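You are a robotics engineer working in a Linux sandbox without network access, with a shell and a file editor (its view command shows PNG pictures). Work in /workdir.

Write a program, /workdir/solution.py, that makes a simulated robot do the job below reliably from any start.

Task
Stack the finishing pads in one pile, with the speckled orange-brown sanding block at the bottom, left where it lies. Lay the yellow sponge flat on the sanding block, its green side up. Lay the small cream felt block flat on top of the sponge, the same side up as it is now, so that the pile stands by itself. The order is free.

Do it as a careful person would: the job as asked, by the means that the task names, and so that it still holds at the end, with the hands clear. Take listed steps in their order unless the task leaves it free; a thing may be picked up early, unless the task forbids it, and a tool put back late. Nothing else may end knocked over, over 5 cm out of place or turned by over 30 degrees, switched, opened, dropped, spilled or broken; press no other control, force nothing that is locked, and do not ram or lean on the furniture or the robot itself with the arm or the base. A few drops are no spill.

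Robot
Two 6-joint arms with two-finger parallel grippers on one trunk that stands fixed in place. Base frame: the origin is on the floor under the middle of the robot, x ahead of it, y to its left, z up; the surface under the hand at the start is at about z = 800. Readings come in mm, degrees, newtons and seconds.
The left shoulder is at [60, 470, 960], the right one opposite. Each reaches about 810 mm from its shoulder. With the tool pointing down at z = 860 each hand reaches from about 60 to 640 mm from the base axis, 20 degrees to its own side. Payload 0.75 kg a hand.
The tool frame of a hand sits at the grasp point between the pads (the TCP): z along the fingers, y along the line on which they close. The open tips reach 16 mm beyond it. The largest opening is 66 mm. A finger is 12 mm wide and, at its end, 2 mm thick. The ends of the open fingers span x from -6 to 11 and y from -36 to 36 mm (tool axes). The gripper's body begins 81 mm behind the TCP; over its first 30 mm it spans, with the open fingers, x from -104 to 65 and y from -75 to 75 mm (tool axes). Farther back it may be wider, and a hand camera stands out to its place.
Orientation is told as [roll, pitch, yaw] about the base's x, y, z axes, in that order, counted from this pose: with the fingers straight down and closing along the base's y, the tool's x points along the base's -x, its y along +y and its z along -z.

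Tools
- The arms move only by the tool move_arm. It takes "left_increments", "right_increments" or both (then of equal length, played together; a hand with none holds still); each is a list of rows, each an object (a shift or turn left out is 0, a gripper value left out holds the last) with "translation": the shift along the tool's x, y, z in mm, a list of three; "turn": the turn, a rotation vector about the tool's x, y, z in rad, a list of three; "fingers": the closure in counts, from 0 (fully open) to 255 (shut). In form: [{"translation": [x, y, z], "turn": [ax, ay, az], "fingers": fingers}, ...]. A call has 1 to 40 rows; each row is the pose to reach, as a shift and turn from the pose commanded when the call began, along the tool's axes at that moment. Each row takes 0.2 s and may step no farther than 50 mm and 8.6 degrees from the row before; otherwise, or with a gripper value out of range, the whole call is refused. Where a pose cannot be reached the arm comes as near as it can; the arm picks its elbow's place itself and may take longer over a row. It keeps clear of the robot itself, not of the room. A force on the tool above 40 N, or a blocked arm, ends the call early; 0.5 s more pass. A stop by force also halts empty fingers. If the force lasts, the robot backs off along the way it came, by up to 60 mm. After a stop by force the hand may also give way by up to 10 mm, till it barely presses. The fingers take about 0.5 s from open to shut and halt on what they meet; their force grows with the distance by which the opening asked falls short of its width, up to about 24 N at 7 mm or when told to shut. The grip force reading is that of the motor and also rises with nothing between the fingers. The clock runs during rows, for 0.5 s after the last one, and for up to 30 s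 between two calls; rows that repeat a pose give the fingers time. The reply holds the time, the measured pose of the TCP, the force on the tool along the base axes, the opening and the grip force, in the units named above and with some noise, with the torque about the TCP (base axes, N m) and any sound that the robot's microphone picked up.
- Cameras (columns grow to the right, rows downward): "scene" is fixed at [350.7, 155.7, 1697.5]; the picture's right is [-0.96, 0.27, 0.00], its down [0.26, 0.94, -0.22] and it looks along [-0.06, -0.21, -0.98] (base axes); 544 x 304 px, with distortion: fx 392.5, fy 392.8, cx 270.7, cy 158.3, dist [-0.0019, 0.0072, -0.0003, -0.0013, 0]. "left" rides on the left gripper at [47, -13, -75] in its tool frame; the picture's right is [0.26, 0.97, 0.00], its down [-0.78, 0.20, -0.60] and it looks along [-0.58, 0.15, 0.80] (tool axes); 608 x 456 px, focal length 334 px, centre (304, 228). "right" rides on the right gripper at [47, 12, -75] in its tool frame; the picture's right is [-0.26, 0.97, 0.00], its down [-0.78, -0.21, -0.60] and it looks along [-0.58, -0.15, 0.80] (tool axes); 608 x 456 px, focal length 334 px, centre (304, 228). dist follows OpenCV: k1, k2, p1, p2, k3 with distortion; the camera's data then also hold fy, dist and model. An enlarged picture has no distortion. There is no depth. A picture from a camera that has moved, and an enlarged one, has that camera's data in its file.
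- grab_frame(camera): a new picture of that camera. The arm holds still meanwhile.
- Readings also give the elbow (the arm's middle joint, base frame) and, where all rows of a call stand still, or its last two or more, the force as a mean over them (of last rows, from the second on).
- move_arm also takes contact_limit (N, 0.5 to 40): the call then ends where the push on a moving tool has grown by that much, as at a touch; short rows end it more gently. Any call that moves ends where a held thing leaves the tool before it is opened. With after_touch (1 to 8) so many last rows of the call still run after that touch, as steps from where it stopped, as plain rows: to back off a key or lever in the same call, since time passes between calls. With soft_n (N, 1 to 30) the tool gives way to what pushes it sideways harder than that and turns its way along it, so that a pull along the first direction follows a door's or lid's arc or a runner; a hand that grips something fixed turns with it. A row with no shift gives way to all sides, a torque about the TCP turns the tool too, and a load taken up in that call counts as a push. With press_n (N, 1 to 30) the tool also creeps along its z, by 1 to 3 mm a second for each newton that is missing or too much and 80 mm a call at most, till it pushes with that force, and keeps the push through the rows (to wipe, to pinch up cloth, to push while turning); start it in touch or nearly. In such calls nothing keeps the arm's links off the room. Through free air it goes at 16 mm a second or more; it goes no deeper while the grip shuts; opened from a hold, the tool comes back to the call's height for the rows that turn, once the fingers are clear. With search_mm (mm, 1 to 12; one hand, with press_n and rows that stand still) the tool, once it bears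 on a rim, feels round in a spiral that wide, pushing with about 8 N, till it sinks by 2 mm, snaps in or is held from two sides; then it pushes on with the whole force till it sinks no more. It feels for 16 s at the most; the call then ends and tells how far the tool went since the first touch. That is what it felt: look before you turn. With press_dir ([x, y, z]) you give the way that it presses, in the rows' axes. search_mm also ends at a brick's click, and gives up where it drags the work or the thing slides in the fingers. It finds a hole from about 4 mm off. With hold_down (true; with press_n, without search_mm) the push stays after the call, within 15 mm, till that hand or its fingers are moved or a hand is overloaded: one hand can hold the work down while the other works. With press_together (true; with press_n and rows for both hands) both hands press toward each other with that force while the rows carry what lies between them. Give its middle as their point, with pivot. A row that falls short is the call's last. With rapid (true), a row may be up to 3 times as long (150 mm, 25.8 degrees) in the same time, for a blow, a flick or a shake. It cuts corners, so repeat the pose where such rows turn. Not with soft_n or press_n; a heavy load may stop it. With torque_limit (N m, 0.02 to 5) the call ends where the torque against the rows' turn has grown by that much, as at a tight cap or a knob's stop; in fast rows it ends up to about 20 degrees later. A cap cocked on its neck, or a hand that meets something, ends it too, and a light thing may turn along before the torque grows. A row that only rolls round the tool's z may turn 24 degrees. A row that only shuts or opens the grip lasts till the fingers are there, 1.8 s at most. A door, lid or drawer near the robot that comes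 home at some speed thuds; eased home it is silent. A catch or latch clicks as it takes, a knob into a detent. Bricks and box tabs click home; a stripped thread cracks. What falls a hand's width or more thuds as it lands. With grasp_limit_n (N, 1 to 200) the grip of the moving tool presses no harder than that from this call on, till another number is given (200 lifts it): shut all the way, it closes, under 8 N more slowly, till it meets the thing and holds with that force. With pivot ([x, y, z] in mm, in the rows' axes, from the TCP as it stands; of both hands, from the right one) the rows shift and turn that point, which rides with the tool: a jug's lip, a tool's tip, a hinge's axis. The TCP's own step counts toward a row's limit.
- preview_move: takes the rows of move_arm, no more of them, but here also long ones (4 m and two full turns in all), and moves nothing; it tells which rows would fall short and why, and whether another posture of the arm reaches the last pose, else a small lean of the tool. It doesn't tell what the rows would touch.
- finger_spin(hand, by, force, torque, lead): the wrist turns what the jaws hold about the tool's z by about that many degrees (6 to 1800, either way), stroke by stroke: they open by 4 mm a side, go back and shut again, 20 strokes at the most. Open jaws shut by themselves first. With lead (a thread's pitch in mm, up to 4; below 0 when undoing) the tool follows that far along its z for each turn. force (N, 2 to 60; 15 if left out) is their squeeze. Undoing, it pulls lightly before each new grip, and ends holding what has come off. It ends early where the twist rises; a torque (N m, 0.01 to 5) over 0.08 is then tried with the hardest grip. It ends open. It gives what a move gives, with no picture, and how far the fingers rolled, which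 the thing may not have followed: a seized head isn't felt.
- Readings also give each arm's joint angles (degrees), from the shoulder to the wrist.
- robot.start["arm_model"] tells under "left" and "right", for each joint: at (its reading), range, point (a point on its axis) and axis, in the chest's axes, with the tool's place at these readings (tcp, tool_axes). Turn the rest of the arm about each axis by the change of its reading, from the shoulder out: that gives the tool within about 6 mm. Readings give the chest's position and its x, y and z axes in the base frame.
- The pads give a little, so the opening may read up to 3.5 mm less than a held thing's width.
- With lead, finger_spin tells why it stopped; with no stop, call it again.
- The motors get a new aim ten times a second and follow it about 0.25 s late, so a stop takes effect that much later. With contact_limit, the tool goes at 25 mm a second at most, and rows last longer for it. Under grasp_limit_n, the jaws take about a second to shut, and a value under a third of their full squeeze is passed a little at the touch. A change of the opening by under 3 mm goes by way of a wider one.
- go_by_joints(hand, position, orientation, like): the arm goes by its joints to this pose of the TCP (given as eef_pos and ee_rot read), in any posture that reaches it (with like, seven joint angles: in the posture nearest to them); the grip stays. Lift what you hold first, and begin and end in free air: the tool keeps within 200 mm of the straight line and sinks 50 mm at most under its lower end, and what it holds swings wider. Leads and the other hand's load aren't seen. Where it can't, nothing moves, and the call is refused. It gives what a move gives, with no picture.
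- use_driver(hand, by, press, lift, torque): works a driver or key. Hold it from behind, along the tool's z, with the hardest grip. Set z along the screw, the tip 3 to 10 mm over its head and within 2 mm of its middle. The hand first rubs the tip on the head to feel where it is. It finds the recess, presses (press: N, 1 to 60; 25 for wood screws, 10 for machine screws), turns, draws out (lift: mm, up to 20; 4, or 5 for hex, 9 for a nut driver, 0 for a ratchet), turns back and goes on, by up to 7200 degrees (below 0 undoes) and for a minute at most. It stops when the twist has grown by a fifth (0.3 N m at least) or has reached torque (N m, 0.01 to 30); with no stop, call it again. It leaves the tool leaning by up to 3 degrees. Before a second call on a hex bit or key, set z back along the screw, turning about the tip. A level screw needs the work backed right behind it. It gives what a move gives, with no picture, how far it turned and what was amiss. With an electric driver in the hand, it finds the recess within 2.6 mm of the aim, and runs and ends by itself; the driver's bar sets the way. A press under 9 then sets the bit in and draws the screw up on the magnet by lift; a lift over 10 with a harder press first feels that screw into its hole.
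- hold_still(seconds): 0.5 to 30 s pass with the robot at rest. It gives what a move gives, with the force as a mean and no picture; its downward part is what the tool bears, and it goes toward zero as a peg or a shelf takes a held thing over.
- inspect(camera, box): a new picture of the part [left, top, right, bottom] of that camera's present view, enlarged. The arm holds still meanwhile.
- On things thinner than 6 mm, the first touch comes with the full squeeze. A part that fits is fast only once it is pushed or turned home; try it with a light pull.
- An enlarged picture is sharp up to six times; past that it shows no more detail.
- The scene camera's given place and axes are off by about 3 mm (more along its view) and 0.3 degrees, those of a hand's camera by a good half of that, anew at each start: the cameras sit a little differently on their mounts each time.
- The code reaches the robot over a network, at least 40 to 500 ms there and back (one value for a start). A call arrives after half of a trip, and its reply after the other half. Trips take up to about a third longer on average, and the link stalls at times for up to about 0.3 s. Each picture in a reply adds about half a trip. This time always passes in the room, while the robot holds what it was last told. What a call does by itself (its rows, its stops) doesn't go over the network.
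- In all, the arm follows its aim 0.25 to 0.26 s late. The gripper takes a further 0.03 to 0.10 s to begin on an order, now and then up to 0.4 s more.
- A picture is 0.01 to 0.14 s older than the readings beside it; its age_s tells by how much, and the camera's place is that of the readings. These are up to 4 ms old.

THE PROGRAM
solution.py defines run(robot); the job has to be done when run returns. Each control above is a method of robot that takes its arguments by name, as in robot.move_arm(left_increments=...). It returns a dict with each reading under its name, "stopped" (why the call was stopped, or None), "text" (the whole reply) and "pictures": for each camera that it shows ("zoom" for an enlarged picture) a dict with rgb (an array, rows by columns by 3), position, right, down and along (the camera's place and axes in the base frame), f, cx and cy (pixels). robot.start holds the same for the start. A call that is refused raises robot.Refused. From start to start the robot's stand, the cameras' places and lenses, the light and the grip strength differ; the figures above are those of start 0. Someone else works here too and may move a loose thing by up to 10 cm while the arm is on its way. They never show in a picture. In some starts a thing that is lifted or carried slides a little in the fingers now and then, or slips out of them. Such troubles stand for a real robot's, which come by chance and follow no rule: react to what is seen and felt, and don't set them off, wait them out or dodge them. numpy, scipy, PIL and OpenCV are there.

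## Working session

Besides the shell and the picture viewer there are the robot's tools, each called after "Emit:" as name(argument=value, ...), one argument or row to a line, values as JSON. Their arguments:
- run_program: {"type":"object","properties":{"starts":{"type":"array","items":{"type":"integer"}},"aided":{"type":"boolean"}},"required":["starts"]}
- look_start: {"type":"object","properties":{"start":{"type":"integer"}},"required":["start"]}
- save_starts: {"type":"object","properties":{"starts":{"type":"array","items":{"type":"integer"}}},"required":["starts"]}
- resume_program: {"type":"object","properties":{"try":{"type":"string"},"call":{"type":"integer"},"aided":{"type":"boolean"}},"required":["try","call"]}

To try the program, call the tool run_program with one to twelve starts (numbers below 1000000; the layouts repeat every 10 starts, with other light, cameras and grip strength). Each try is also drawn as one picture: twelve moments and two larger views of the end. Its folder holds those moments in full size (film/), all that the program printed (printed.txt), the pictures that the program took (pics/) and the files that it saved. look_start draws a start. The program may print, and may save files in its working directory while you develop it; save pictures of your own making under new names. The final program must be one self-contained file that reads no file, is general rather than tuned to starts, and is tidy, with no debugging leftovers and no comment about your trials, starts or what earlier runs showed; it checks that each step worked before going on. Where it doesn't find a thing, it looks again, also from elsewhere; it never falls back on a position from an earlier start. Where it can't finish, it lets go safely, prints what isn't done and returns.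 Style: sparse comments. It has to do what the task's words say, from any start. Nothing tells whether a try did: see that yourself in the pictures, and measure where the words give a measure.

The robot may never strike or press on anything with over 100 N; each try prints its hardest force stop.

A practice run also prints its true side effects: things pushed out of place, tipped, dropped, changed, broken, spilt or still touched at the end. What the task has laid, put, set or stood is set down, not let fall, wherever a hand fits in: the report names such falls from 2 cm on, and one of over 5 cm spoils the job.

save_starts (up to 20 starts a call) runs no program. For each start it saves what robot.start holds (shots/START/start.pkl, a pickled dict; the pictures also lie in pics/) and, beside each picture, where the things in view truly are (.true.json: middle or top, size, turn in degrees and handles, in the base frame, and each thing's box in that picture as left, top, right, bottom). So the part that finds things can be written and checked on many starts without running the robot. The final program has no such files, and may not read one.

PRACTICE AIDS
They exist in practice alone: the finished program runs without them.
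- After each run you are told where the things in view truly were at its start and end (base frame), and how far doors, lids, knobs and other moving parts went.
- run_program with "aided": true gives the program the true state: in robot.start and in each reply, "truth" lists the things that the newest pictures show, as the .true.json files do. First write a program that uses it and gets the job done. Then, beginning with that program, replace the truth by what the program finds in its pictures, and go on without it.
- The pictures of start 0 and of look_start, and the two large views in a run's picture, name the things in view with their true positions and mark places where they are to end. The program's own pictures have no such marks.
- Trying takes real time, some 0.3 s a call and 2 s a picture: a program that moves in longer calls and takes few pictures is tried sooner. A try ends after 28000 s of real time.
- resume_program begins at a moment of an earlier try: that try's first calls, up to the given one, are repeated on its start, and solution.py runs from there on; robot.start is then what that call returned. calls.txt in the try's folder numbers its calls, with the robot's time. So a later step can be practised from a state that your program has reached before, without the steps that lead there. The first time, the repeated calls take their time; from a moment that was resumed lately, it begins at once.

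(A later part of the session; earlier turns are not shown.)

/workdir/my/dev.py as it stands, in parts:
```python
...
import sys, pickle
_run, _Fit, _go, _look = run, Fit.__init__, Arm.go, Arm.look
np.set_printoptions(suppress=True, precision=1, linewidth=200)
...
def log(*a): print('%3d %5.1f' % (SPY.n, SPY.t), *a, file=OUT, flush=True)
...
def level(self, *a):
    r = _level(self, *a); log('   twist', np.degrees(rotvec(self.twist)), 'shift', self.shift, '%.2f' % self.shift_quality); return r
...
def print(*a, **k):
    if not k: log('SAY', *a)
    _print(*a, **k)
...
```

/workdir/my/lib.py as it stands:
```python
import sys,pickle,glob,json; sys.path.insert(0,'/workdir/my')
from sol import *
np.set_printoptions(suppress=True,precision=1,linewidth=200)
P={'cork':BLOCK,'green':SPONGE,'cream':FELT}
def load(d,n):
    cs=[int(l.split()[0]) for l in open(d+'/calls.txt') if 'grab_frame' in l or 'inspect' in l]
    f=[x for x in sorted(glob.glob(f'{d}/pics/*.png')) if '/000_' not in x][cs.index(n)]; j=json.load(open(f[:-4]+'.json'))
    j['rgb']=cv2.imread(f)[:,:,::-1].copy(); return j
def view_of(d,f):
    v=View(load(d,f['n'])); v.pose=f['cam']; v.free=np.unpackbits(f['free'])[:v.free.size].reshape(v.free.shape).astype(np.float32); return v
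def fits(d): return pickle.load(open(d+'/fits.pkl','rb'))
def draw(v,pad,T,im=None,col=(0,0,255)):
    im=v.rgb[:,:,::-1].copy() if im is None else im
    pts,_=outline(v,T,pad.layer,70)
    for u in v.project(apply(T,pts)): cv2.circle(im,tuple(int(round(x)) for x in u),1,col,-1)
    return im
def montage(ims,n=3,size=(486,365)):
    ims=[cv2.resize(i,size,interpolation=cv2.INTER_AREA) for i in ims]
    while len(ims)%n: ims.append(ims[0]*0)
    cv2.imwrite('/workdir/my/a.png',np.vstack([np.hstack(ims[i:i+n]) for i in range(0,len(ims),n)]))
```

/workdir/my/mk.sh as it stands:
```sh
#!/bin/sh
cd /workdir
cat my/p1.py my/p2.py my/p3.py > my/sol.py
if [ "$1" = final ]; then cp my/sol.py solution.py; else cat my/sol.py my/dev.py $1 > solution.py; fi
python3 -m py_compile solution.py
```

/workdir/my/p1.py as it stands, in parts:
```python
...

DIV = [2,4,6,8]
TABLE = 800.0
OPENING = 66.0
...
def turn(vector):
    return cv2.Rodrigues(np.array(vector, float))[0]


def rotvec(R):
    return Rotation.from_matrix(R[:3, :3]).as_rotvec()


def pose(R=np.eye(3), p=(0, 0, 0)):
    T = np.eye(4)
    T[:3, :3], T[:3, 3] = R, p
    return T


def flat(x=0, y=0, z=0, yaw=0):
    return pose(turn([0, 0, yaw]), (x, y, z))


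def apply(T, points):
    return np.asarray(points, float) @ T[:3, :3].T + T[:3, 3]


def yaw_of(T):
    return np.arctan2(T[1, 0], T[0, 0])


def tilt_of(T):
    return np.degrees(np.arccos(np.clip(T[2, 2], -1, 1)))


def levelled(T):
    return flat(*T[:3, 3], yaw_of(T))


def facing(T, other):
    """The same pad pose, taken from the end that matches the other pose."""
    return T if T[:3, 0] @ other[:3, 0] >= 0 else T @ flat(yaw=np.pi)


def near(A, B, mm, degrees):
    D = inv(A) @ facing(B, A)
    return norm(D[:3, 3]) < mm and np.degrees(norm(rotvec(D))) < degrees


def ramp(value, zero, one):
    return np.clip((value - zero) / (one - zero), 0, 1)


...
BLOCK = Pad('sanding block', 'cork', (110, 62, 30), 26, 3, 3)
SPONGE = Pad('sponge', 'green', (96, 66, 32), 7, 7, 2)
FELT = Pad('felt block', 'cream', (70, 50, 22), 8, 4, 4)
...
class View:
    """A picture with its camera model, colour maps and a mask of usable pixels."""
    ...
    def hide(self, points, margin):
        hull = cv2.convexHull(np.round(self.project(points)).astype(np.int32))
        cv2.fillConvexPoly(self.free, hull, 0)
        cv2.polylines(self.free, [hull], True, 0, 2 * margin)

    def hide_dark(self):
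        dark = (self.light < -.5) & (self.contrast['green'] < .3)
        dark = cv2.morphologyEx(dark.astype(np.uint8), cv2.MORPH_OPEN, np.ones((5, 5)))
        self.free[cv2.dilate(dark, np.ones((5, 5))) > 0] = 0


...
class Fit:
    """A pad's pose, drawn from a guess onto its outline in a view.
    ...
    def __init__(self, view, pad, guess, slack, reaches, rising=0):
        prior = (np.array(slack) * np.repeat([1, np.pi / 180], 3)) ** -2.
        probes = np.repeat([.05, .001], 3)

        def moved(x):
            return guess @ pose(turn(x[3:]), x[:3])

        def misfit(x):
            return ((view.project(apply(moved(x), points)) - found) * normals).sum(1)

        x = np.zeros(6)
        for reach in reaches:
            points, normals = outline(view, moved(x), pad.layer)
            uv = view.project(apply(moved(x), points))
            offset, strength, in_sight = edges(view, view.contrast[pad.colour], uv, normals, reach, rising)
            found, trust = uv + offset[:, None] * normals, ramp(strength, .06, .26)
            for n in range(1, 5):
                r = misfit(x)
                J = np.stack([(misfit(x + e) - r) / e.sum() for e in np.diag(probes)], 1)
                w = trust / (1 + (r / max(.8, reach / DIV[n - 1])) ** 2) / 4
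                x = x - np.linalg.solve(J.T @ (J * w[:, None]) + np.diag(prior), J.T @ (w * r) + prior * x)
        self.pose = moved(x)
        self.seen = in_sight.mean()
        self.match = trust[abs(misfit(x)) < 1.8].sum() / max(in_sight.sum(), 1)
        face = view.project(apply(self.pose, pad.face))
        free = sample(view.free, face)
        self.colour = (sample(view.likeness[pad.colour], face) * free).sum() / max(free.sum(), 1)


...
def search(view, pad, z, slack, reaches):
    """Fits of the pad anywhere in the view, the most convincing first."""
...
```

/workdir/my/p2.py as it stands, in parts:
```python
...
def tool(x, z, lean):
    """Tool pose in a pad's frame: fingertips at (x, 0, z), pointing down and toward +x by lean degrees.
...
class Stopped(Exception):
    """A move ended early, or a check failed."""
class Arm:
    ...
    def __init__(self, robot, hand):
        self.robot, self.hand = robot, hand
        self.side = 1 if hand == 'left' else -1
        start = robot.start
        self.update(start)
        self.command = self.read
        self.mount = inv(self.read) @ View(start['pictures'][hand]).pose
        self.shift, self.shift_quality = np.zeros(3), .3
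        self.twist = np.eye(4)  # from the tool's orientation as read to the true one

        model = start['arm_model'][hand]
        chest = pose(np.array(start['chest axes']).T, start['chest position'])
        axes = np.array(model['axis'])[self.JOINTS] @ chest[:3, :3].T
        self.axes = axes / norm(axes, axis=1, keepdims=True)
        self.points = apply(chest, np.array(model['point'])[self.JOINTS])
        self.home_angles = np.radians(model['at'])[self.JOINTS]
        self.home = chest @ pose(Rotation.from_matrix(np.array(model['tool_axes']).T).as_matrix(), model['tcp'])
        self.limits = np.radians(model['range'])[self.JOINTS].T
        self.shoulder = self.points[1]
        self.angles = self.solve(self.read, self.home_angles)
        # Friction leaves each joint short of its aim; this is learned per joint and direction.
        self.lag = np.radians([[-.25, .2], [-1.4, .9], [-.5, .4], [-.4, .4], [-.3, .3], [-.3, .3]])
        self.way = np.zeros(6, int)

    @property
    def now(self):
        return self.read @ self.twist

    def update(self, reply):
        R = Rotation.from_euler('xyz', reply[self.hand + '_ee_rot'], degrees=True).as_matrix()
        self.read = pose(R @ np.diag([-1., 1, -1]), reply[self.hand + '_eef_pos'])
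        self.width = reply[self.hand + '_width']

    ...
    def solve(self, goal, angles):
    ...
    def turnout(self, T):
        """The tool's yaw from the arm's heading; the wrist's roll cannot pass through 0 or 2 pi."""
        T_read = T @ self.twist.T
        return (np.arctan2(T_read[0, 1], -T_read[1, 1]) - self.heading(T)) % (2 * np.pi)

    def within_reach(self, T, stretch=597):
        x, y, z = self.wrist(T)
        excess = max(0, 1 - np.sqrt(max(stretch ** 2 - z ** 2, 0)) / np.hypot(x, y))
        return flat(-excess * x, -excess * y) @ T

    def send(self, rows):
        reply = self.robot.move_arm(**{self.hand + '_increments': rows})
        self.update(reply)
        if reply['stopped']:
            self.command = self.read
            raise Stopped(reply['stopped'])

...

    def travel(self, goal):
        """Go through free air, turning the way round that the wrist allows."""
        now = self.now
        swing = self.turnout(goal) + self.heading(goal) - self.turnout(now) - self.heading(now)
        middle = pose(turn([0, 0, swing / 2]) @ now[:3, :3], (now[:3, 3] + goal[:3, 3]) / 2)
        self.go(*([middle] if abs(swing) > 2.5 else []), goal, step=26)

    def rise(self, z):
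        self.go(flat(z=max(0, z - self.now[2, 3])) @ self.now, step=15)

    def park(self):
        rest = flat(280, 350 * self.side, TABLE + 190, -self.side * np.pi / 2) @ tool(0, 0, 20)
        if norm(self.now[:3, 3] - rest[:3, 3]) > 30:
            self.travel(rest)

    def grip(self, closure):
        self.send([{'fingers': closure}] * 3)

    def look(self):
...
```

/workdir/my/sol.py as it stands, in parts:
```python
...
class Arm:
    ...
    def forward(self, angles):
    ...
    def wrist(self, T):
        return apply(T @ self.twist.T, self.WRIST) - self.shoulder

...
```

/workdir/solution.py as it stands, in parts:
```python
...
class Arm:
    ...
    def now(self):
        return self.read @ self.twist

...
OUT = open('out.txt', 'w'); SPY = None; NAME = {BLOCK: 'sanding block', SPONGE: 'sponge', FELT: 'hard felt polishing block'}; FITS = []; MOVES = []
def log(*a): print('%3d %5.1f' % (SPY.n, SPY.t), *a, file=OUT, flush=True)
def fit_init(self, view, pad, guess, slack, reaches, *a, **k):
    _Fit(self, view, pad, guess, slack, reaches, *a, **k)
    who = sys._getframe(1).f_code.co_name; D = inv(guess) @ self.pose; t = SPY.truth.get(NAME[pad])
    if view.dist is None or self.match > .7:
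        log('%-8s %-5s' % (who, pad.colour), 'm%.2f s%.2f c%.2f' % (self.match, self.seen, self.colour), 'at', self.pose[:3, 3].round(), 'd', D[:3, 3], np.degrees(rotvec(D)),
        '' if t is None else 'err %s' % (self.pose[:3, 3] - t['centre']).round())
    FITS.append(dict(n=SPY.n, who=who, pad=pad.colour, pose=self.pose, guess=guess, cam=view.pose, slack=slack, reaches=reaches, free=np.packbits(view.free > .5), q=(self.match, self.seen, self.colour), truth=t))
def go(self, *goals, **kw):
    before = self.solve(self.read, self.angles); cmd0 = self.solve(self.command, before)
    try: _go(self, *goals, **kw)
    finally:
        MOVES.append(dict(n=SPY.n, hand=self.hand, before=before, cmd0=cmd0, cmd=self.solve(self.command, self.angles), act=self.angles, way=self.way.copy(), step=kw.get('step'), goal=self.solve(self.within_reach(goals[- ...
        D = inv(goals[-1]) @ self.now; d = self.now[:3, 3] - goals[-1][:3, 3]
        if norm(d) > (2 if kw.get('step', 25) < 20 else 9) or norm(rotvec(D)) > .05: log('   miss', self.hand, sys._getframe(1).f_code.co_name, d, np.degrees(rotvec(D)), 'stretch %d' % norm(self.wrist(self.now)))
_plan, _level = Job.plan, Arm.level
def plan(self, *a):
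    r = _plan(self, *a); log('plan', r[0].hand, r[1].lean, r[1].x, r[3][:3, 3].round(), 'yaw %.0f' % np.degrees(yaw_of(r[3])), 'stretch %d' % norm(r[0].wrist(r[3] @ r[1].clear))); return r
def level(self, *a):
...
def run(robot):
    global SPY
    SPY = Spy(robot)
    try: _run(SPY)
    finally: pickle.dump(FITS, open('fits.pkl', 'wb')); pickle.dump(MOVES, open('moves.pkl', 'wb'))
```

View /workdir/my/a.png

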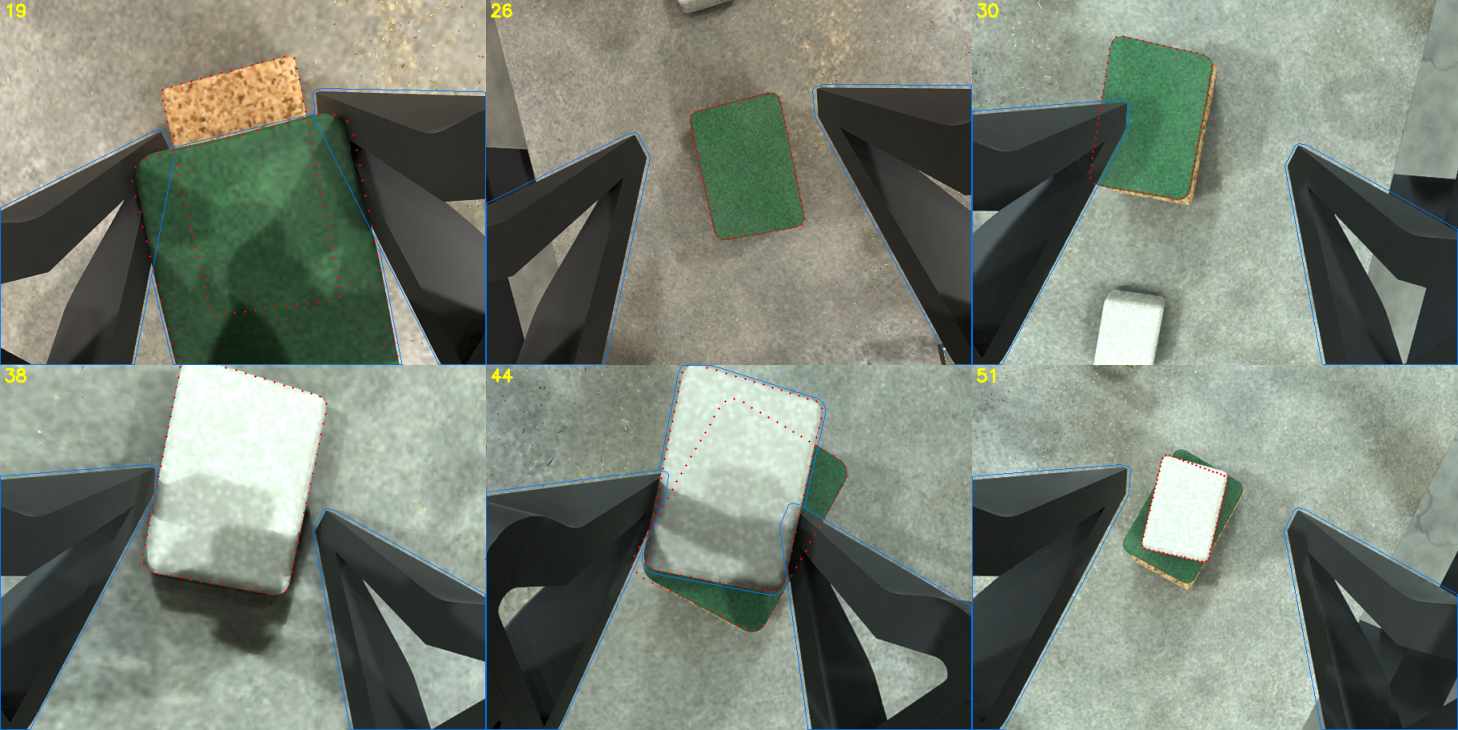

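```bash
cd /workdir && cat > my/t9.py <<'E'
from lib import *
np.set_printoptions(suppress=True,precision=2,linewidth=200)
class R: pass
rows=[]
for d in sorted(glob.glob('runs/01*')):
    try: M=pickle.load(open(d+'/moves.pkl','rb'))
    except Exception: continue
    s=int(d.split('start')[1]); r=R(); r.start=pickle.load(open(f'shots/{s}/start.pkl','rb'))
    A={h:Arm(r,h) for h in('left','right')}
    for m in M:
        a=A[m['hand']]; T=a.forward(m['act'])[0]; w=a.wrist(T); rr=np.hypot(*w[:2])/500-1
        rows.append((d,m['hand'],m['step'] or 25,rr,np.degrees(m['cmd']-m['act']),np.degrees(m['act']-m['before']),m['way']))
print(len(rows))
for j in range(6):
    keys=sorted({(r[0],r[1]) for r in rows}); X=[];y=[]
    for r in rows:
        s=2*r[6][j]-1
        if abs(r[5][j])>.4 and np.sign(r[5][j])==s:
            X.append([s,s*r[3],r[3],s*(r[2]>10)]+[(r[0],r[1])==k for k in keys]); y.append(r[4][j])
    X=np.array(X,float);y=np.array(y); w=np.ones(len(y))
    for _ in range(6):
        c=np.linalg.lstsq(X*w[:,None],y*w,rcond=None)[0]; e=y-X@c; w=1/np.sqrt(1+(e/.3)**2)
    print(j,len(y),c[:4],'offs',c[4:],'mad %.2f'%(1.48*np.median(abs(e))))
E
python3 my/t9.py
```

```text
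91
0 51 [ 0.22  0.34 -0.34 -0.04] offs [-0.02  0.02  0.05 -0.1   0.02 -0.16] mad 0.11
1 79 [ 1.22  0.76 -1.69  0.11] offs [-0.53 -0.81 -0.57 -0.87 -0.44 -0.64] mad 0.12
2 79 [0.46 0.19 0.81 0.23] offs [-0.04  0.09  0.11  0.25  0.06  0.1 ] mad 0.19
3 68 [ 0.07 -0.11  1.21  0.11] offs [-0.2  -0.17 -0.11  0.14 -0.26  0.65] mad 0.14
4 69 [ 0.22  0.31 -0.53  0.23] offs [-0.03 -0.27 -0.43 -0.23 -0.43 -0.16] mad 0.17
5 81 [ 0.15 -0.06 -1.27  0.05] offs [ 0.16  0.18  0.04 -0.06  0.12 -0.28] mad 0.17
```

```bash
cd /workdir && ls runs/011_start1/film; python3 -c "
import cv2,glob
for f in sorted(glob.glob('runs/011_start1/film/*'))[:3]: print(f,cv2.imread(f).shape)
print(cv2.imread('runs/011_start1/film.png').shape)"; python3 -c "
import json
j=json.load(open('shots/1/pics/000_scene.true.json'))
for t in (j if isinstance(j,list) else j.get('things',j)): print(t)" | cut -c1-330
```

```text
00_0s.png
01_9s.png
02_15s.png
03_21s.png
04_27s.png
05_38s.png
06_43s.png
07_49s.png
08_55s.png
09_60s.png
10_71s.png
11_75s.png
runs/011_start1/film/00_0s.png (400, 640, 3)
runs/011_start1/film/01_9s.png (400, 640, 3)
runs/011_start1/film/02_15s.png (400, 640, 3)
(1000, 1280, 3)
{'name': 'sponge', 'centre': [485.0, -230.0, 816.0], 'corners': [[515.0, -275.0, 803.0], [515.0, -185.0, 803.0], [455.0, -185.0, 803.0], [455.0, -275.0, 829.0]], 'top_z': 832.0, 'box': [186, 132, 229, 178]}
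{'name': 'sanding block', 'centre': [485.0, -50.0, 815.0], 'size': [110.0, 62.0, 30.0], 'yaw': -90.0, 'tilt': 0, 'foot_top_z': [800.0, 830.0], 'box': [229, 186, 279, 239]}
{'name': 'hard felt polishing block', 'centre': [485.0, 130.0, 811.0], 'size': [70.0, 50.0, 22.0], 'yaw': -90.0, 'tilt': 0, 'foot_top_z': [800.0, 822.0], 'box': [286, 257, 323, 295]}
{'name': 'battery pack', 'centre': [575.0, -456.0, 826.0], 'size': [78.0, 52.0, 40.0], 'yaw': -90.0, 'tilt': 90, 'foot_top_z': [800.0, 852.0], 'box': [107, 90, 142, 127]}
{'name': 'pine scrap', 'centre': [640.0, -330.0, 809.0], 'size': [60.0, 40.0, 19.0], 'yaw': -20.0, 'tilt': 0, 'foot_top_z': [800.0, 819.0], 'box': [117, 152, 148, 176]}
{'name': 'left long clamp screw handle', 'centre': [701.0, 182.0, 852.0], 'handles': [[682.0, 183.0, 852.0]], 'moves': 'turns', 'axis': [1.0, -0.06, 0.0], 'pivot': [692.0, 183.0, 852.0], 'now': 0.0, 'shut_open': [-3888.0, 216.0]}
{'name': 'right long clamp screw handle', 'centre': [706.0, -127.0, 852.0], 'handles': [[686.0, -126.0, 852.0]], 'moves': 'turns', 'axis': [1.0, -0.07, 0.0], 'pivot': [696.0, -127.0, 852.0], 'now': -0.0, 'shut_open': [-3024.0, 1080.0], 'box': [109, 229, 172, 274]}
{'name': 'left long clamp clutch tab', 'centre': [739.0, 217.0, 853.0], 'moves': 'turns', 'axis': [0.0, 0.0, 1.0], 'pivot': [742.0, 259.0, 853.0], 'now': -0.0, 'shut_open': [0.0, 9.0]}
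```

View /workdir/runs/011_start1/film.png

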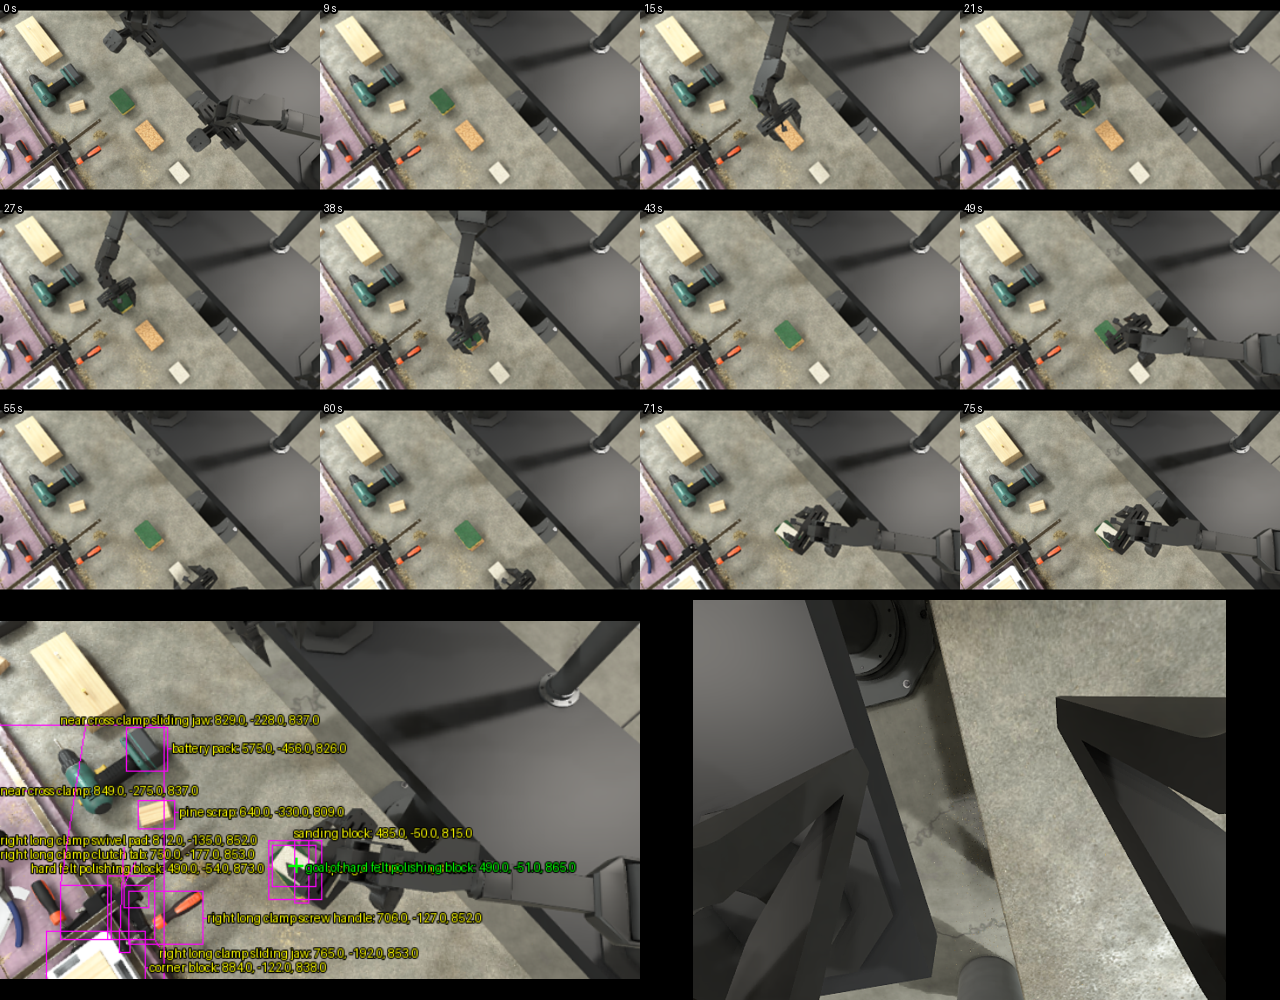

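```bash
cd /workdir && cp my/p1.py my/p1.v1 && cp my/p2.py my/p2.v1 && cp my/p3.py my/p3.v1 && python3 - <<'E'
import re
s=open('my/p1.py').read()
s=s.replace("DIV = [2,4,6,8]\n","").replace("reach / DIV[n - 1]","reach / 2 / n")
s=s.replace('''def ramp(value''','''def between(A, B, mm, degrees):
    """Poses on the straight way from A to B, at most mm and degrees apart."""
    w, d = rotvec(B @ inv(A)), B[:3, 3] - A[:3, 3]
    n = int(max(norm(d) / mm, np.degrees(norm(w)) / degrees)) + 1
    return [pose(turn(w * k / n) @ A[:3, :3], A[:3, 3] + d * k / n) for k in range(1, n + 1)]


def ramp(value''')
open('my/p1.py','w').write(s)
s=open('my/p2.py').read()
a=s.index("        # Friction leaves each joint"); b=s.index("    @property")
s=s[:a]+"        self.way, self.bias = np.zeros(6), np.zeros(6)\n\n"+s[b:]
a=s.index("    def send(self"); b=s.index("    def travel(self")
s=s[:a]+'''    def lag(self, T):
        """How far gravity and friction leave each joint short of its aim, given the way it last turned."""
        out = np.hypot(*self.wrist(T)[:2]) / 500 - 1
        sag = np.array([0, -.65 - 1.7 * out, .1 + .8 * out, 0, -.25, 0])
        friction = np.array([.2, 1.22 + .8 * out, .46, .12, .22, .16])
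        return np.radians(sag + self.way * friction) + self.bias

    def send(self, rows):
        reply = self.robot.move_arm(**{self.hand + '_increments': rows})
        self.update(reply)
        self.angles = self.solve(self.read, self.angles)
        if reply['stopped']:
            self.command = self.read
            raise Stopped(reply['stopped'])

    def go(self, *goals, step=25):
        """Move the tool along straight lines, at most step mm a row, and let it come to rest."""
        path = [self.read]
        for goal in goals:
            path += between(path[-1], self.within_reach(goal) @ self.twist.T, step, min(5, .6 * step))
        angles = self.solve(self.read, self.angles)
        mark, aims = angles.copy(), [self.command]
        for T in path[1:]:
            angles = self.solve(T, angles)
            moving = abs(angles - mark) > np.radians(.03)
            self.way[moving], mark[moving] = np.sign(angles - mark)[moving], angles[moving]
            aims += between(aims[-1], self.forward(angles + self.lag(T @ self.twist))[0], 45, 8)
        aims += aims[-1:] * 2
        for i in range(1, len(aims), 40):
            rows = [inv(self.command) @ T for T in aims[i:i + 40]]
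            self.command = aims[i:i + 40][-1]
            self.send([{'translation': T[:3, 3].tolist(), 'turn': rotvec(T).tolist()} for T in rows])
        self.bias += .6 * np.clip(angles - self.angles, -.015, .015)

'''+s[b:]
open('my/p2.py','w').write(s)
E
cat > my/p3.py <<'E'


# --------------------------------------------------------------------- job

class Grasp:
    """Fingertips at (x, z) in the pad's frame, reached by coming down lead mm farther out."""

    def __init__(self, lean, x, z, lead, closure):
        self.lean, self.x, self.closure = lean, x, closure
        self.hold = tool(x, z, lean)
        self.down = tool(x + lead, z, lean)
        self.clear = tool(x + lead, z + 32, lean)


# The sponge is as wide as the open jaws: they slide on over its rounded far corners and pinch it lightly.
GRASPS = {SPONGE: [Grasp(lean, 50, -9, 16, 38) for lean in (28, 33)],
          FELT: [Grasp(lean, x, -5, 0, 255) for lean, x in ((25, 8), (30, 4), (35, 0), (35, -8))]}
CLOSE = (30, 24, 18, 14, 10, 7, 4, 3, 3)


def on_top(pad, support, place):
    return place @ flat(z=(support.height + pad.height) / 2)


class Job:
    def __init__(self, robot):
        self.robot = robot
        self.arms = [Arm(robot, 'left'), Arm(robot, 'right')]
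        self.places = {}

    def rests_on(self, pad, support, margin):
        if pad not in self.places or support not in self.places:
            return False
        D = inv(on_top(pad, support, self.places[support])) @ self.places[pad]
        return norm(D[:2, 3]) < margin and abs(D[2, 3]) < 10 and tilt_of(D) < 8

    def survey(self):
        for arm in self.arms:
            arm.park()
        view = View(self.robot.grab_frame(camera='scene')['pictures']['scene'])
        view.hide_dark()
        for pad, upper in ((FELT, None), (SPONGE, FELT), (BLOCK, SPONGE)):
            if self.rests_on(upper, pad, 50):
                continue
            old = self.places.pop(pad, None)
            z = TABLE + pad.height / 2 if old is None else old[2, 3]
            fits = search(view, pad, z, (6, 6, .3, .3, .3, 6), (4, 3, 2, 2))
            if old is not None and any(near(old, fit.pose, 20, 12) for fit in fits):
                self.places[pad] = old
            elif fits:
                self.places[pad] = levelled(fits[0].pose)
            else:
                raise Stopped(f'the {pad.name} is not in sight')

    def examine(self, arm, pad, place, lean):
        """Look down on a pad from two heights; gives its pose, from the same end as the guess."""
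        slack = (15, 15, 10, 6, 6, 8)
        for height in (100, 55):
            arm.travel(arm.within_reach(place @ tool(15, height, lean), 580))
            view = arm.look()
            fit = Fit(view, pad, place, slack, CLOSE)
            if not (fit.match > .6 and fit.colour > .6 and fit.seen > .4):
                fits = search(view, pad, place[2, 3], slack, CLOSE[2:])
                if not fits:
                    del self.places[pad]
                    raise Stopped(f'the {pad.name} is not where it was')
                fit = fits[0]
            seen = facing(fit.pose, place)
            same = near(place, seen, 30, 13)
            place = self.places[pad] = arm.level(seen, yaw_of(place if same else seen))
            if not same:
                raise Stopped(f'the {pad.name} has been moved')
        return place

    def check_pile(self, arm, pile):
        """Measure how the pads lie on one another, in a slanting look."""
        place = self.places[SPONGE]
        x, y, _ = place[:3, 3] - arm.shoulder
        arm.travel(flat(*place[:3, 3], np.arctan2(y, x)) @ tool(-60, 90, 48))
        view, seen = arm.look(), {}
        error, slack = np.eye(4), (12, 12, 6, 3, 3, 8)
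        for pad in pile:
            fit = Fit(view, pad, error @ self.places[pad], slack, CLOSE)
            if fit.match < .5:
                raise Stopped(f'the {pad.name} is not in the pile')
            seen[pad] = fit.pose
            error = fit.pose @ inv(self.places[pad])
            slack = (10, 10, 1.5, 2, 2, 6) if pad is FELT else (10, 10, .5, .5, .5, 6)
            view.hide(apply(fit.pose, pad.body), 3)
        for pad in pile:
            self.places[pad] = levelled(place) @ inv(seen[SPONGE]) @ seen[pad]

    def ways(self, pad, start, goal, arms):
        """Costed ways to take the pad from start to goal with one hand."""
        ends = (np.eye(4), flat(yaw=np.pi))
        for arm, a, b, grasp, skew in itertools.product(arms, ends, ends, GRASPS[pad], (0, -8, 8, -16, 16)):
            source, target = start @ a, goal @ b @ flat(yaw=np.radians(skew))
            poses = [source @ grasp.clear, target @ grasp.clear]
            stretch = max(norm(arm.wrist(T)) for T in poses)
            turnouts = np.degrees([arm.turnout(T) for T in poses])
            if stretch < 592 and np.ptp(turnouts) < 150 and abs(turnouts - 180).max() < 172:
                cost = max(0, stretch - 572) + abs(skew) + .3 * grasp.lean - .3 * grasp.x
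                yield cost, arm, grasp, source, target

    def plan(self, pad, support, arms):
        goal = on_top(pad, support, self.places[support])
        ways = list(self.ways(pad, self.places[pad], goal, arms))
        if not ways:
            raise Stopped(f'the {pad.name} is out of reach')
        return min(ways, key=lambda way: way[0])[1:]

    def pick(self, arm, pad, grasp, place):
        """Take the pad; gives its pose in the tool frame."""
        place = self.examine(arm, pad, place, grasp.lean)
        for stage in (grasp.clear, grasp.down):
            arm.go(place @ stage, step=8)
            fit = Fit(arm.look(), pad, place, (4, 4, 2, 1, 1, 2), CLOSE[1:], pad is FELT)
            if fit.match < .5 or not near(place, fit.pose, 10, 8):
                raise Stopped(f'the {pad.name} is not under the fingers')
            place = fit.pose
        arm.go(place @ grasp.hold, step=3)
        held = inv(arm.now) @ place
        arm.grip(grasp.closure)
        arm.go(flat(z=22) @ arm.now, step=8)
        return self.in_hand(arm, arm.look(), pad, held)

    def in_hand(self, arm, view, pad, held):
        fit = Fit(view, pad, arm.now @ held, (6, 2, 3, 1.5, 5, 2), CLOSE, pad is FELT)
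        if fit.match < .5 or fit.colour < .6:
            raise Stopped(f'the {pad.name} is not in the fingers')
        return inv(arm.now) @ fit.pose

    def transfer(self, pad, support):
        arm, grasp, source, target = self.plan(pad, support, self.arms)
        self.examine(arm, support, facing(self.places[support], target), grasp.lean)
        arm, grasp, source, target = self.plan(pad, support, [arm])
        twist = arm.twist
        held = self.pick(arm, pad, grasp, source)
        arm.twist = twist

        station = target @ (flat(-25, 0, 14) if pad is SPONGE else flat(5, 18 * arm.side, 18))
        here = arm.now @ held
        arm.go(flat(*here[:2, 3], station[2, 3], yaw_of(here)) @ inv(held), station @ inv(held), step=15)
        view = arm.look()
        held = self.in_hand(arm, view, pad, held)
        view.hide(apply(arm.now @ held, pad.body), 4)
        below = self.places[support]
        fit = Fit(view, support, below, (5, 5, 1.5, .5, .5, 2), CLOSE[2:])
        if fit.match < .5 or not near(below, fit.pose, 15, 8):
            raise Stopped(f'the {support.name} has been moved')
        self.places[support] = levelled(fit.pose)
        target = self.places[support] @ inv(below) @ target

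        # The gripped felt would shove the soft sponge aside, so it is let go just above it.
        gap = 6 if pad is FELT else 0
        arm.go(flat(z=gap + 8) @ target @ inv(held), step=6)
        held = self.in_hand(arm, arm.look(), pad, held)
        arm.go(flat(z=gap) @ target @ inv(held), step=3)
        self.places[pad] = levelled(flat(z=-gap) @ arm.now @ held)
        arm.grip(0)
        arm.go(flat(z=1) @ arm.now @ inv(grasp.hold) @ grasp.down, step=4)
        arm.go(flat(z=36) @ arm.now, step=8)
        self.check_pile(arm, [FELT, SPONGE, BLOCK] if pad is FELT else [SPONGE, BLOCK])

    def stack(self):
        for _ in range(5):
            try:
                self.survey()
                todo = [pair for pair in ((SPONGE, BLOCK), (FELT, SPONGE)) if not self.rests_on(*pair, 15)]
                if not todo:
                    return True
                self.transfer(*todo[0])
            except Stopped as why:
                print(why)
                for arm in self.arms:
                    arm.grip(0)
                    arm.rise(TABLE + 130)
        return False


def run(robot):
    print('The pile stands.' if Job(robot).stack() else 'The pile is not finished.')
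E
python3 - <<'E'
s=open('/workdir/my/dev.py').read()
s=s.replace("Fit.__init__, Arm.go,","""_check = Job.check_pile
def check(self, *a):
    _check(self, *a)
    for p, q in ((SPONGE, BLOCK), (FELT, SPONGE)):
        D = inv(self.places[q]) @ self.places[p]; t = [SPY.truth.get(NAME[k]) for k in (p, q)]
        if norm(D[:2, 3]) < 60: log('PILE', p.colour, self.places[p][:3, 3] - self.places[q][:3, 3], 'tilt %.1f' % tilt_of(D), 'true', None if None in t else np.subtract(t[0]['centre'], t[1]['centre']))
Job.check_pile = check
Fit.__init__, Arm.go,""")
open('/workdir/my/dev.py','w').write(s)
E
my/mk.sh && cat > my/t10.py <<'E'
from lib import *
class R: pass
for s in (0,1,2):
    r=R(); r.start=pickle.load(open(f'shots/{s}/start.pkl','rb'))
    for h in('left','right'):
        a=Arm(r,h)
        for p in ((435,0),(485,-50),(400,-150),(350,100)):
            x,y,_=np.array([*p,846])-a.shoulder
            T=flat(*p,846,np.arctan2(y,x))@tool(-60,90,48)
            q=a.angles.copy(); q[5]=0 if 0 else q[5]
            best=None
            for q5 in (-2,0,2):
                q=a.angles.copy(); q[5]=q5; q=a.solve(T,q); e=norm(a.forward(q)[0]-T)
                if best is None or e<best[0]: best=(e,q)
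            if s==0: print(h,p,'%.2f'%best[0],np.degrees(best[1]),np.degrees(a.turnout(T)))
print(np.degrees(a.limits))
E
python3 my/t10.py
```

```text
left (435, 0) 0.12 [ 51.4  13.2 108.4   0.2  10.3 175. ] 6.3611093629270335e-15
left (485, -50) 0.12 [ 50.7  24.9  90.    0.1  17.1 175. ] 6.3611093629270335e-15
left (400, -150) 0.12 [ 61.3  31.3  79.1   0.   21.6 175. ] 1.2722218725854067e-14
left (350, 100) 0.11 [  52.    -8.5  136.5   -1.7    4.  -175. ] 1.90833280887811e-14
right (435, 0) 0.12 [ 51.4  13.2 108.4   0.3  10.3 175. ] 360.0
right (485, -50) 0.12 [ 44.6  12.6 109.3   0.3  10.  175. ] 0.0
right (400, -150) 0.12 [ 43.2  -9.1 137.1   1.6   4.  175. ] 6.3611093629270335e-15
right (350, 100) 0.12 [ 63.   19.4  98.8   0.2  13.7 175. ] 0.0
[[-175. -104.    2. -175. -105. -175.]
 [ 175.   70.  178.  175.  126.  175.]]
```

```bash
cd /workdir && python3 - <<'E'
s=open('my/p3.py').read()
s=s.replace("""        arm.travel(flat(*place[:3, 3], np.arctan2(y, x)) @ tool(-60, 90, 48))
""","""        yaw = np.arctan2(y, x) + (.5 if arm.turnout(arm.now) < np.pi else -.5)
        arm.travel(flat(*place[:3, 3], yaw) @ tool(-55, 100, 42))
""")
open('my/p3.py','w').write(s)
s=open('my/t10.py').read()
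s=s.replace("np.arctan2(y,x))@tool(-60,90,48)","np.arctan2(y,x)-.5*a.side)@tool(-55,100,42)").replace("(0,1,2)","(0,)")
open('my/t10.py','w').write(s)
E
my/mk.sh; python3 my/t10.py
```

```text
left (435, 0) 0.00 [ 38.9  20.3  91.9  41.6  41.6 113.3] 318.80688484140916
left (485, -50) 0.00 [ 39.9  33.4  70.2  35.3  47.4 122.9] 320.53458794001494
left (400, -150) 0.00 [ 51.2  41.7  55.5  32.   52.3 128.3] 321.240472105028
left (350, 100) 0.00 [ 34.1  -1.1 122.1  50.5  39.   98.6] 313.55044744486685
right (435, 0) 0.00 [ 38.9  20.3  91.9  41.6  41.6 113.3] 41.193693052225534
right (485, -50) 0.00 [ 32.   19.7  92.9  41.9  41.4 112.9] 41.30089787955828
right (400, -150) 0.00 [ 25.3  -1.6 122.7  50.6  39.   98.4] 46.631860032897016
right (350, 100) 0.00 [ 51.5  27.1  80.9  38.3  44.3 118.4] 40.19195658662367
[[-175. -104.    2. -175. -105. -175.]
 [ 175.   70.  178.  175.  126.  175.]]
```

Emit:
run_program(
  starts=[1,5,6],
  aided=true,
)

```text
start 1: the program crashed; ended at 0 s after 0 calls; force stops 0; side effects: none; picture: runs/013_start1/film.png
truly, at the start (base frame, mm): sponge middle [485.0, -230.0, 816.0]; sanding block middle [485.0, -50.0, 815.0], turned -90.0 degrees; hard felt polishing block middle [485.0, 130.0, 811.0], turned -90.0 degrees; battery pack middle [575.0, -456.0, 826.0], turned -90.0 degrees; pine scrap middle [640.0, -330.0, 809.0], turned -20.0 degrees; left long clamp screw handle middle [701.0, 182.0, 852.0], turned to 0.0 degrees (shut -3888.0, open 216.0); right long clamp screw handle middle [706.0, -127.0, 852.0], turned to -0.0 degrees (shut -3024.0, open 1080.0); left long clamp clutch tab middle [739.0, 217.0, 853.0], turned to -0.0 degrees (shut 0.0, open 9.0)
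truly, at the end (base frame, mm): sponge middle [485.0, -230.0, 816.0]; sanding block middle [485.0, -50.0, 815.0], turned -90.0 degrees; hard felt polishing block middle [485.0, 130.0, 811.0], turned -90.0 degrees; battery pack middle [575.0, -456.0, 826.0], turned -90.0 degrees; pine scrap middle [640.0, -330.0, 809.0], turned -20.0 degrees; left long clamp screw handle middle [701.0, 182.0, 852.0], turned to 0.0 degrees (shut -3888.0, open 216.0); right long clamp screw handle middle [706.0, -127.0, 852.0], turned to -0.0 degrees (shut -3024.0, open 1080.0); left long clamp clutch tab middle [739.0, 217.0, 853.0], turned to -0.0 degrees (shut 0.0, open 9.0)
truly, parts that move: left long clamp screw handle turns from -3888 (shut) to 216 (open) degrees: 0 at the start, 0 to 0 on the way, 0 at the end; right long clamp screw handle turns from -3024 (shut) to 1080 (open) degrees: -0 at the start, -0 to -0 on the way, -0 at the end; left long clamp clutch tab turns from 0 (shut) to 9 (open) degrees: -0 at the start, -0 to -0 on the way, -0 at the end
Traceback (most recent call last):
  File "solution.py", line 660, in <module>
    _run, _Fit, _go, _look = run, _check = Job.check_pile
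    ^^^^^^^^^^^^^^^^^^^^^^
TypeError: cannot unpack non-iterable function object

start 5: the program crashed; ended at 0 s after 0 calls; force stops 0; side effects: none; picture: runs/013_start5/film.png
truly, at the start (base frame, mm): sponge middle [435.0, -230.0, 816.0]; sanding block middle [435.0, -50.0, 815.0], turned -90.0 degrees; hard felt polishing block middle [435.0, 130.0, 811.0], turned -90.0 degrees; battery pack middle [525.0, -456.0, 826.0], turned -90.0 degrees; pine scrap middle [590.0, -330.0, 809.0], turned -20.0 degrees; left long clamp screw handle middle [651.0, 182.0, 852.0], turned to 0.0 degrees (shut -3888.0, open 216.0); right long clamp screw handle middle [656.0, -127.0, 852.0], turned to -0.0 degrees (shut -3024.0, open 1080.0); cordless driver middle [618.0, -460.0, 826.0], turned -90.0 degrees; driver trigger middle [625.0, -472.0, 826.0], slid to -0.0 (shut 0.0, open 8.0); right long clamp clutch tab middle [700.0, -177.0, 853.0], turned to -0.0 degrees (shut 0.0, open 9.0); left long clamp clutch tab middle [689.0, 217.0, 853.0], turned to -0.0 degrees (shut 0.0, open 9.0); right long clamp sliding jaw middle [715.0, -191.0, 853.0], slid to 871.4 (shut 68.0, open 1000.0); left long clamp sliding jaw middle [704.0, 234.0, 853.0], slid to 876.5 (shut 68.0, open 1000.0); left long clamp swivel pad middle [758.0, 176.0, 852.0], slid to 0.0 (shut -27.0, open 2.0); driver chuck middle [665.0, -540.0, 826.0], turned to 0.0 degrees (shut 0.0, open 360.0)
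truly, at the end (base frame, mm): sponge middle [435.0, -230.0, 816.0]; sanding block middle [435.0, -50.0, 815.0], turned -90.0 degrees; hard felt polishing block middle [435.0, 130.0, 811.0], turned -90.0 degrees; battery pack middle [525.0, -456.0, 826.0], turned -90.0 degrees; pine scrap middle [590.0, -330.0, 809.0], turned -20.0 degrees; left long clamp screw handle middle [651.0, 182.0, 852.0], turned to 0.0 degrees (shut -3888.0, open 216.0); right long clamp screw handle middle [656.0, -127.0, 852.0], turned to -0.0 degrees (shut -3024.0, open 1080.0); cordless driver middle [618.0, -460.0, 826.0], turned -90.0 degrees; driver trigger middle [625.0, -472.0, 826.0], slid to -0.0 (shut 0.0, open 8.0); right long clamp clutch tab middle [700.0, -177.0, 853.0], turned to -0.0 degrees (shut 0.0, open 9.0); left long clamp clutch tab middle [689.0, 217.0, 853.0], turned to -0.0 degrees (shut 0.0, open 9.0); right long clamp sliding jaw middle [715.0, -191.0, 853.0], slid to 871.4 (shut 68.0, open 1000.0); left long clamp sliding jaw middle [704.0, 234.0, 853.0], slid to 876.5 (shut 68.0, open 1000.0); left long clamp swivel pad middle [758.0, 176.0, 852.0], slid to 0.0 (shut -27.0, open 2.0); driver chuck middle [665.0, -540.0, 826.0], turned to 0.0 degrees (shut 0.0, open 360.0)
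truly, parts that move: left long clamp screw handle turns from -3888 (shut) to 216 (open) degrees: 0 at the start, 0 to 0 on the way, 0 at the end; right long clamp screw handle turns from -3024 (shut) to 1080 (open) degrees: -0 at the start, -0 to -0 on the way, -0 at the end; driver trigger slides from 0 (shut) to 8 (open) mm: -0 at the start, -0 to -0 on the way, -0 at the end; right long clamp clutch tab turns from 0 (shut) to 9 (open) degrees: -0 at the start, -0 to -0 on the way, -0 at the end; left long clamp clutch tab turns from 0 (shut) to 9 (open) degrees: -0 at the start, -0 to -0 on the way, -0 at the end; right long clamp sliding jaw slides from 68 (shut) to 1000 (open) mm: 871.4 at the start, 871.4 to 871.4 on the way, 871.4 at the end; left long clamp sliding jaw slides from 68 (shut) to 1000 (open) mm: 876.5 at the start, 876.5 to 876.5 on the way, 876.5 at the end; left long clamp swivel pad slides from -27 (shut) to 2 (open) mm: 0 at the start, 0 to 0 on the way, 0 at the end
Traceback (most recent call last):
  File "solution.py", line 660, in <module>
    _run, _Fit, _go, _look = run, _check = Job.check_pile
    ^^^^^^^^^^^^^^^^^^^^^^
TypeError: cannot unpack non-iterable function object

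start 6: the program crashed; ended at 0 s after 0 calls; force stops 0; side effects: none; picture: runs/013_start6/film.png
truly, at the start (base frame, mm): sponge middle [435.0, -180.0, 816.0]; sanding block middle [435.0, 0.0, 815.0], turned -90.0 degrees; hard felt polishing block middle [435.0, 180.0, 811.0], turned -90.0 degrees; battery pack middle [525.0, -406.0, 826.0], turned -90.0 degrees; pine scrap middle [590.0, -280.0, 809.0], turned -20.0 degrees; left long clamp screw handle middle [651.0, 232.0, 852.0], turned to 0.0 degrees (shut -3888.0, open 216.0); right long clamp screw handle middle [656.0, -77.0, 852.0], turned to -0.0 degrees (shut -3024.0, open 1080.0); cordless driver middle [618.0, -410.0, 826.0], turned -90.0 degrees; driver trigger middle [624.0, -422.0, 826.0], slid to -0.0 (shut 0.0, open 8.0); right long clamp clutch tab middle [700.0, -127.0, 853.0], turned to -0.0 degrees (shut 0.0, open 9.0); right long clamp sliding jaw middle [715.0, -142.0, 853.0], slid to 871.4 (shut 68.0, open 1000.0); left long clamp clutch tab middle [689.0, 267.0, 853.0], turned to -0.0 degrees (shut 0.0, open 9.0); left long clamp sliding jaw middle [704.0, 284.0, 853.0], slid to 876.5 (shut 68.0, open 1000.0)
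truly, at the end (base frame, mm): sponge middle [435.0, -180.0, 816.0]; sanding block middle [435.0, 0.0, 815.0], turned -90.0 degrees; hard felt polishing block middle [435.0, 180.0, 811.0], turned -90.0 degrees; battery pack middle [525.0, -406.0, 826.0], turned -90.0 degrees; pine scrap middle [590.0, -280.0, 809.0], turned -20.0 degrees; left long clamp screw handle middle [651.0, 232.0, 852.0], turned to 0.0 degrees (shut -3888.0, open 216.0); right long clamp screw handle middle [656.0, -77.0, 852.0], turned to -0.0 degrees (shut -3024.0, open 1080.0); cordless driver middle [618.0, -410.0, 826.0], turned -90.0 degrees; driver trigger middle [624.0, -422.0, 826.0], slid to -0.0 (shut 0.0, open 8.0); right long clamp clutch tab middle [700.0, -127.0, 853.0], turned to -0.0 degrees (shut 0.0, open 9.0); right long clamp sliding jaw middle [715.0, -142.0, 853.0], slid to 871.4 (shut 68.0, open 1000.0); left long clamp clutch tab middle [689.0, 267.0, 853.0], turned to -0.0 degrees (shut 0.0, open 9.0); left long clamp sliding jaw middle [704.0, 284.0, 853.0], slid to 876.5 (shut 68.0, open 1000.0)
truly, parts that move: left long clamp screw handle turns from -3888 (shut) to 216 (open) degrees: 0 at the start, 0 to 0 on the way, 0 at the end; right long clamp screw handle turns from -3024 (shut) to 1080 (open) degrees: -0 at the start, -0 to -0 on the way, -0 at the end; driver trigger slides from 0 (shut) to 8 (open) mm: -0 at the start, -0 to -0 on the way, -0 at the end; right long clamp clutch tab turns from 0 (shut) to 9 (open) degrees: -0 at the start, -0 to -0 on the way, -0 at the end; right long clamp sliding jaw slides from 68 (shut) to 1000 (open) mm: 871.4 at the start, 871.4 to 871.4 on the way, 871.4 at the end; left long clamp clutch tab turns from 0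 (shut) to 9 (open) degrees: -0 at the start, -0 to -0 on the way, -0 at the end; left long clamp sliding jaw slides from 68 (shut) to 1000 (open) mm: 876.5 at the start, 876.5 to 876.5 on the way, 876.5 at the end
Traceback (most recent call last):
  File "solution.py", line 660, in <module>
    _run, _Fit, _go, _look = run, _check = Job.check_pile
    ^^^^^^^^^^^^^^^^^^^^^^
TypeError: cannot unpack non-iterable function object
```

```bash
cd /workdir && cat > my/dev.py <<'E'


# ---- development wrapper
import sys, pickle
_run, _Fit, _go, _plan, _level, _check, _print = run, Fit.__init__, Arm.go, Job.plan, Arm.level, Job.check_pile, print
np.set_printoptions(suppress=True, precision=1, linewidth=200)
class Spy:
    def __init__(s, r): s.r, s.start, s.Refused, s.n, s.t, s.truth = r, r.start, r.Refused, 0, 0, {}; s.note(r.start)
    def note(s, rep):
        s.t = rep.get('t', s.t)
        for x in rep.get('truth') or []:
            old = s.truth.get(x['name']); s.truth[x['name']] = x
            if old and x['name'] in NAME.values() and norm(np.subtract(old['centre'], x['centre'])) > 1.1:
                log('      truth', x['name'][:6], x['centre'], x.get('yaw', ''), x.get('tilt', ''), [int(c[2]) for c in x.get('corners', [])])
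    def __getattr__(s, k):
        def f(**kw):
            rep = getattr(s.r, k)(**kw); s.n += 1; s.note(rep); s.last = rep
            if rep.get('stopped'): log('STOP', rep['stopped'], '|', rep['text'][:200].replace('\n', ' '))
            return rep
        return f
OUT = None; SPY = None; NAME = {BLOCK: 'sanding block', SPONGE: 'sponge', FELT: 'hard felt polishing block'}; FITS = []; MOVES = []
def log(*a): _print('%3d %5.1f' % (SPY.n, SPY.t), *a, file=OUT, flush=True)
def fit_init(self, view, pad, guess, slack, reaches, *a, **k):
    _Fit(self, view, pad, guess, slack, reaches, *a, **k)
    who = sys._getframe(1).f_code.co_name; D = inv(guess) @ self.pose; t = SPY.truth.get(NAME[pad])
    if view.dist is None or self.match > .7:
        log('%-8s %-5s' % (who, pad.colour), 'm%.2f s%.2f c%.2f' % (self.match, self.seen, self.colour), 'at', self.pose[:3, 3].round(), 'd', D[:3, 3], np.degrees(rotvec(D)),
        '' if t is None else 'err %s' % (self.pose[:3, 3] - t['centre']).round())
    FITS.append(dict(n=SPY.n, who=who, pad=pad.colour, pose=self.pose, guess=guess, cam=view.pose, slack=slack, reaches=reaches, free=np.packbits(view.free > .5), q=(self.match, self.seen, self.colour), truth=t))
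def go(self, *goals, **kw):
    before = self.solve(self.read, self.angles); cmd0 = self.solve(self.command, before)
    try: _go(self, *goals, **kw)
    finally:
        MOVES.append(dict(n=SPY.n, hand=self.hand, before=before, cmd0=cmd0, cmd=self.solve(self.command, self.angles), act=self.angles, way=self.way.copy(), step=kw.get('step'), goal=self.solve(self.within_reach(goals[-1]) @ self.twist.T, self.angles), force=SPY.last.get(self.hand + '_ft_force')))
        D = inv(goals[-1]) @ self.now; d = self.now[:3, 3] - goals[-1][:3, 3]
        if norm(d) > (2 if kw.get('step', 25) < 20 else 9) or norm(rotvec(D)) > .05: log('   miss', self.hand, sys._getframe(1).f_code.co_name, d, np.degrees(rotvec(D)), 'stretch %d' % norm(self.wrist(self.now)))
def plan(self, *a):
    r = _plan(self, *a); log('plan', r[0].hand, r[1].lean, r[1].x, r[3][:3, 3].round(), 'yaw %.0f' % np.degrees(yaw_of(r[3])), 'stretch %d' % norm(r[0].wrist(r[3] @ r[1].clear))); return r
def level(self, *a):
    r = _level(self, *a); log('   twist', np.degrees(rotvec(self.twist)), 'shift', self.shift, '%.2f' % self.shift_quality); return r
def check(self, *a):
    _check(self, *a)
    for p, q in ((SPONGE, BLOCK), (FELT, SPONGE)):
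        if p not in self.places or q not in self.places: continue
        D = inv(self.places[q]) @ self.places[p]; t = [SPY.truth.get(NAME[k]) for k in (p, q)]
        if norm(D[:2, 3]) < 60: log('PILE', p.colour, self.places[p][:3, 3] - self.places[q][:3, 3], 'tilt %.1f' % tilt_of(D), 'true', None if None in t else np.subtract(t[0]['centre'], t[1]['centre']))
Fit.__init__, Arm.go, Job.plan, Arm.level, Job.check_pile = fit_init, go, plan, level, check
def print(*a, **k):
    log('SAY', *a); _print(*a, **k)
def run(robot):
    global SPY, OUT
    OUT = open('out.txt', 'w'); SPY = Spy(robot)
    try: _run(SPY)
    finally: pickle.dump(FITS, open('fits.pkl', 'wb')); pickle.dump(MOVES, open('moves.pkl', 'wb'))
E
echo 'python3 -c "import runpy; runpy.run_path(\"solution.py\")" && echo built' >> my/mk.sh; my/mk.sh
```

```text
built
```

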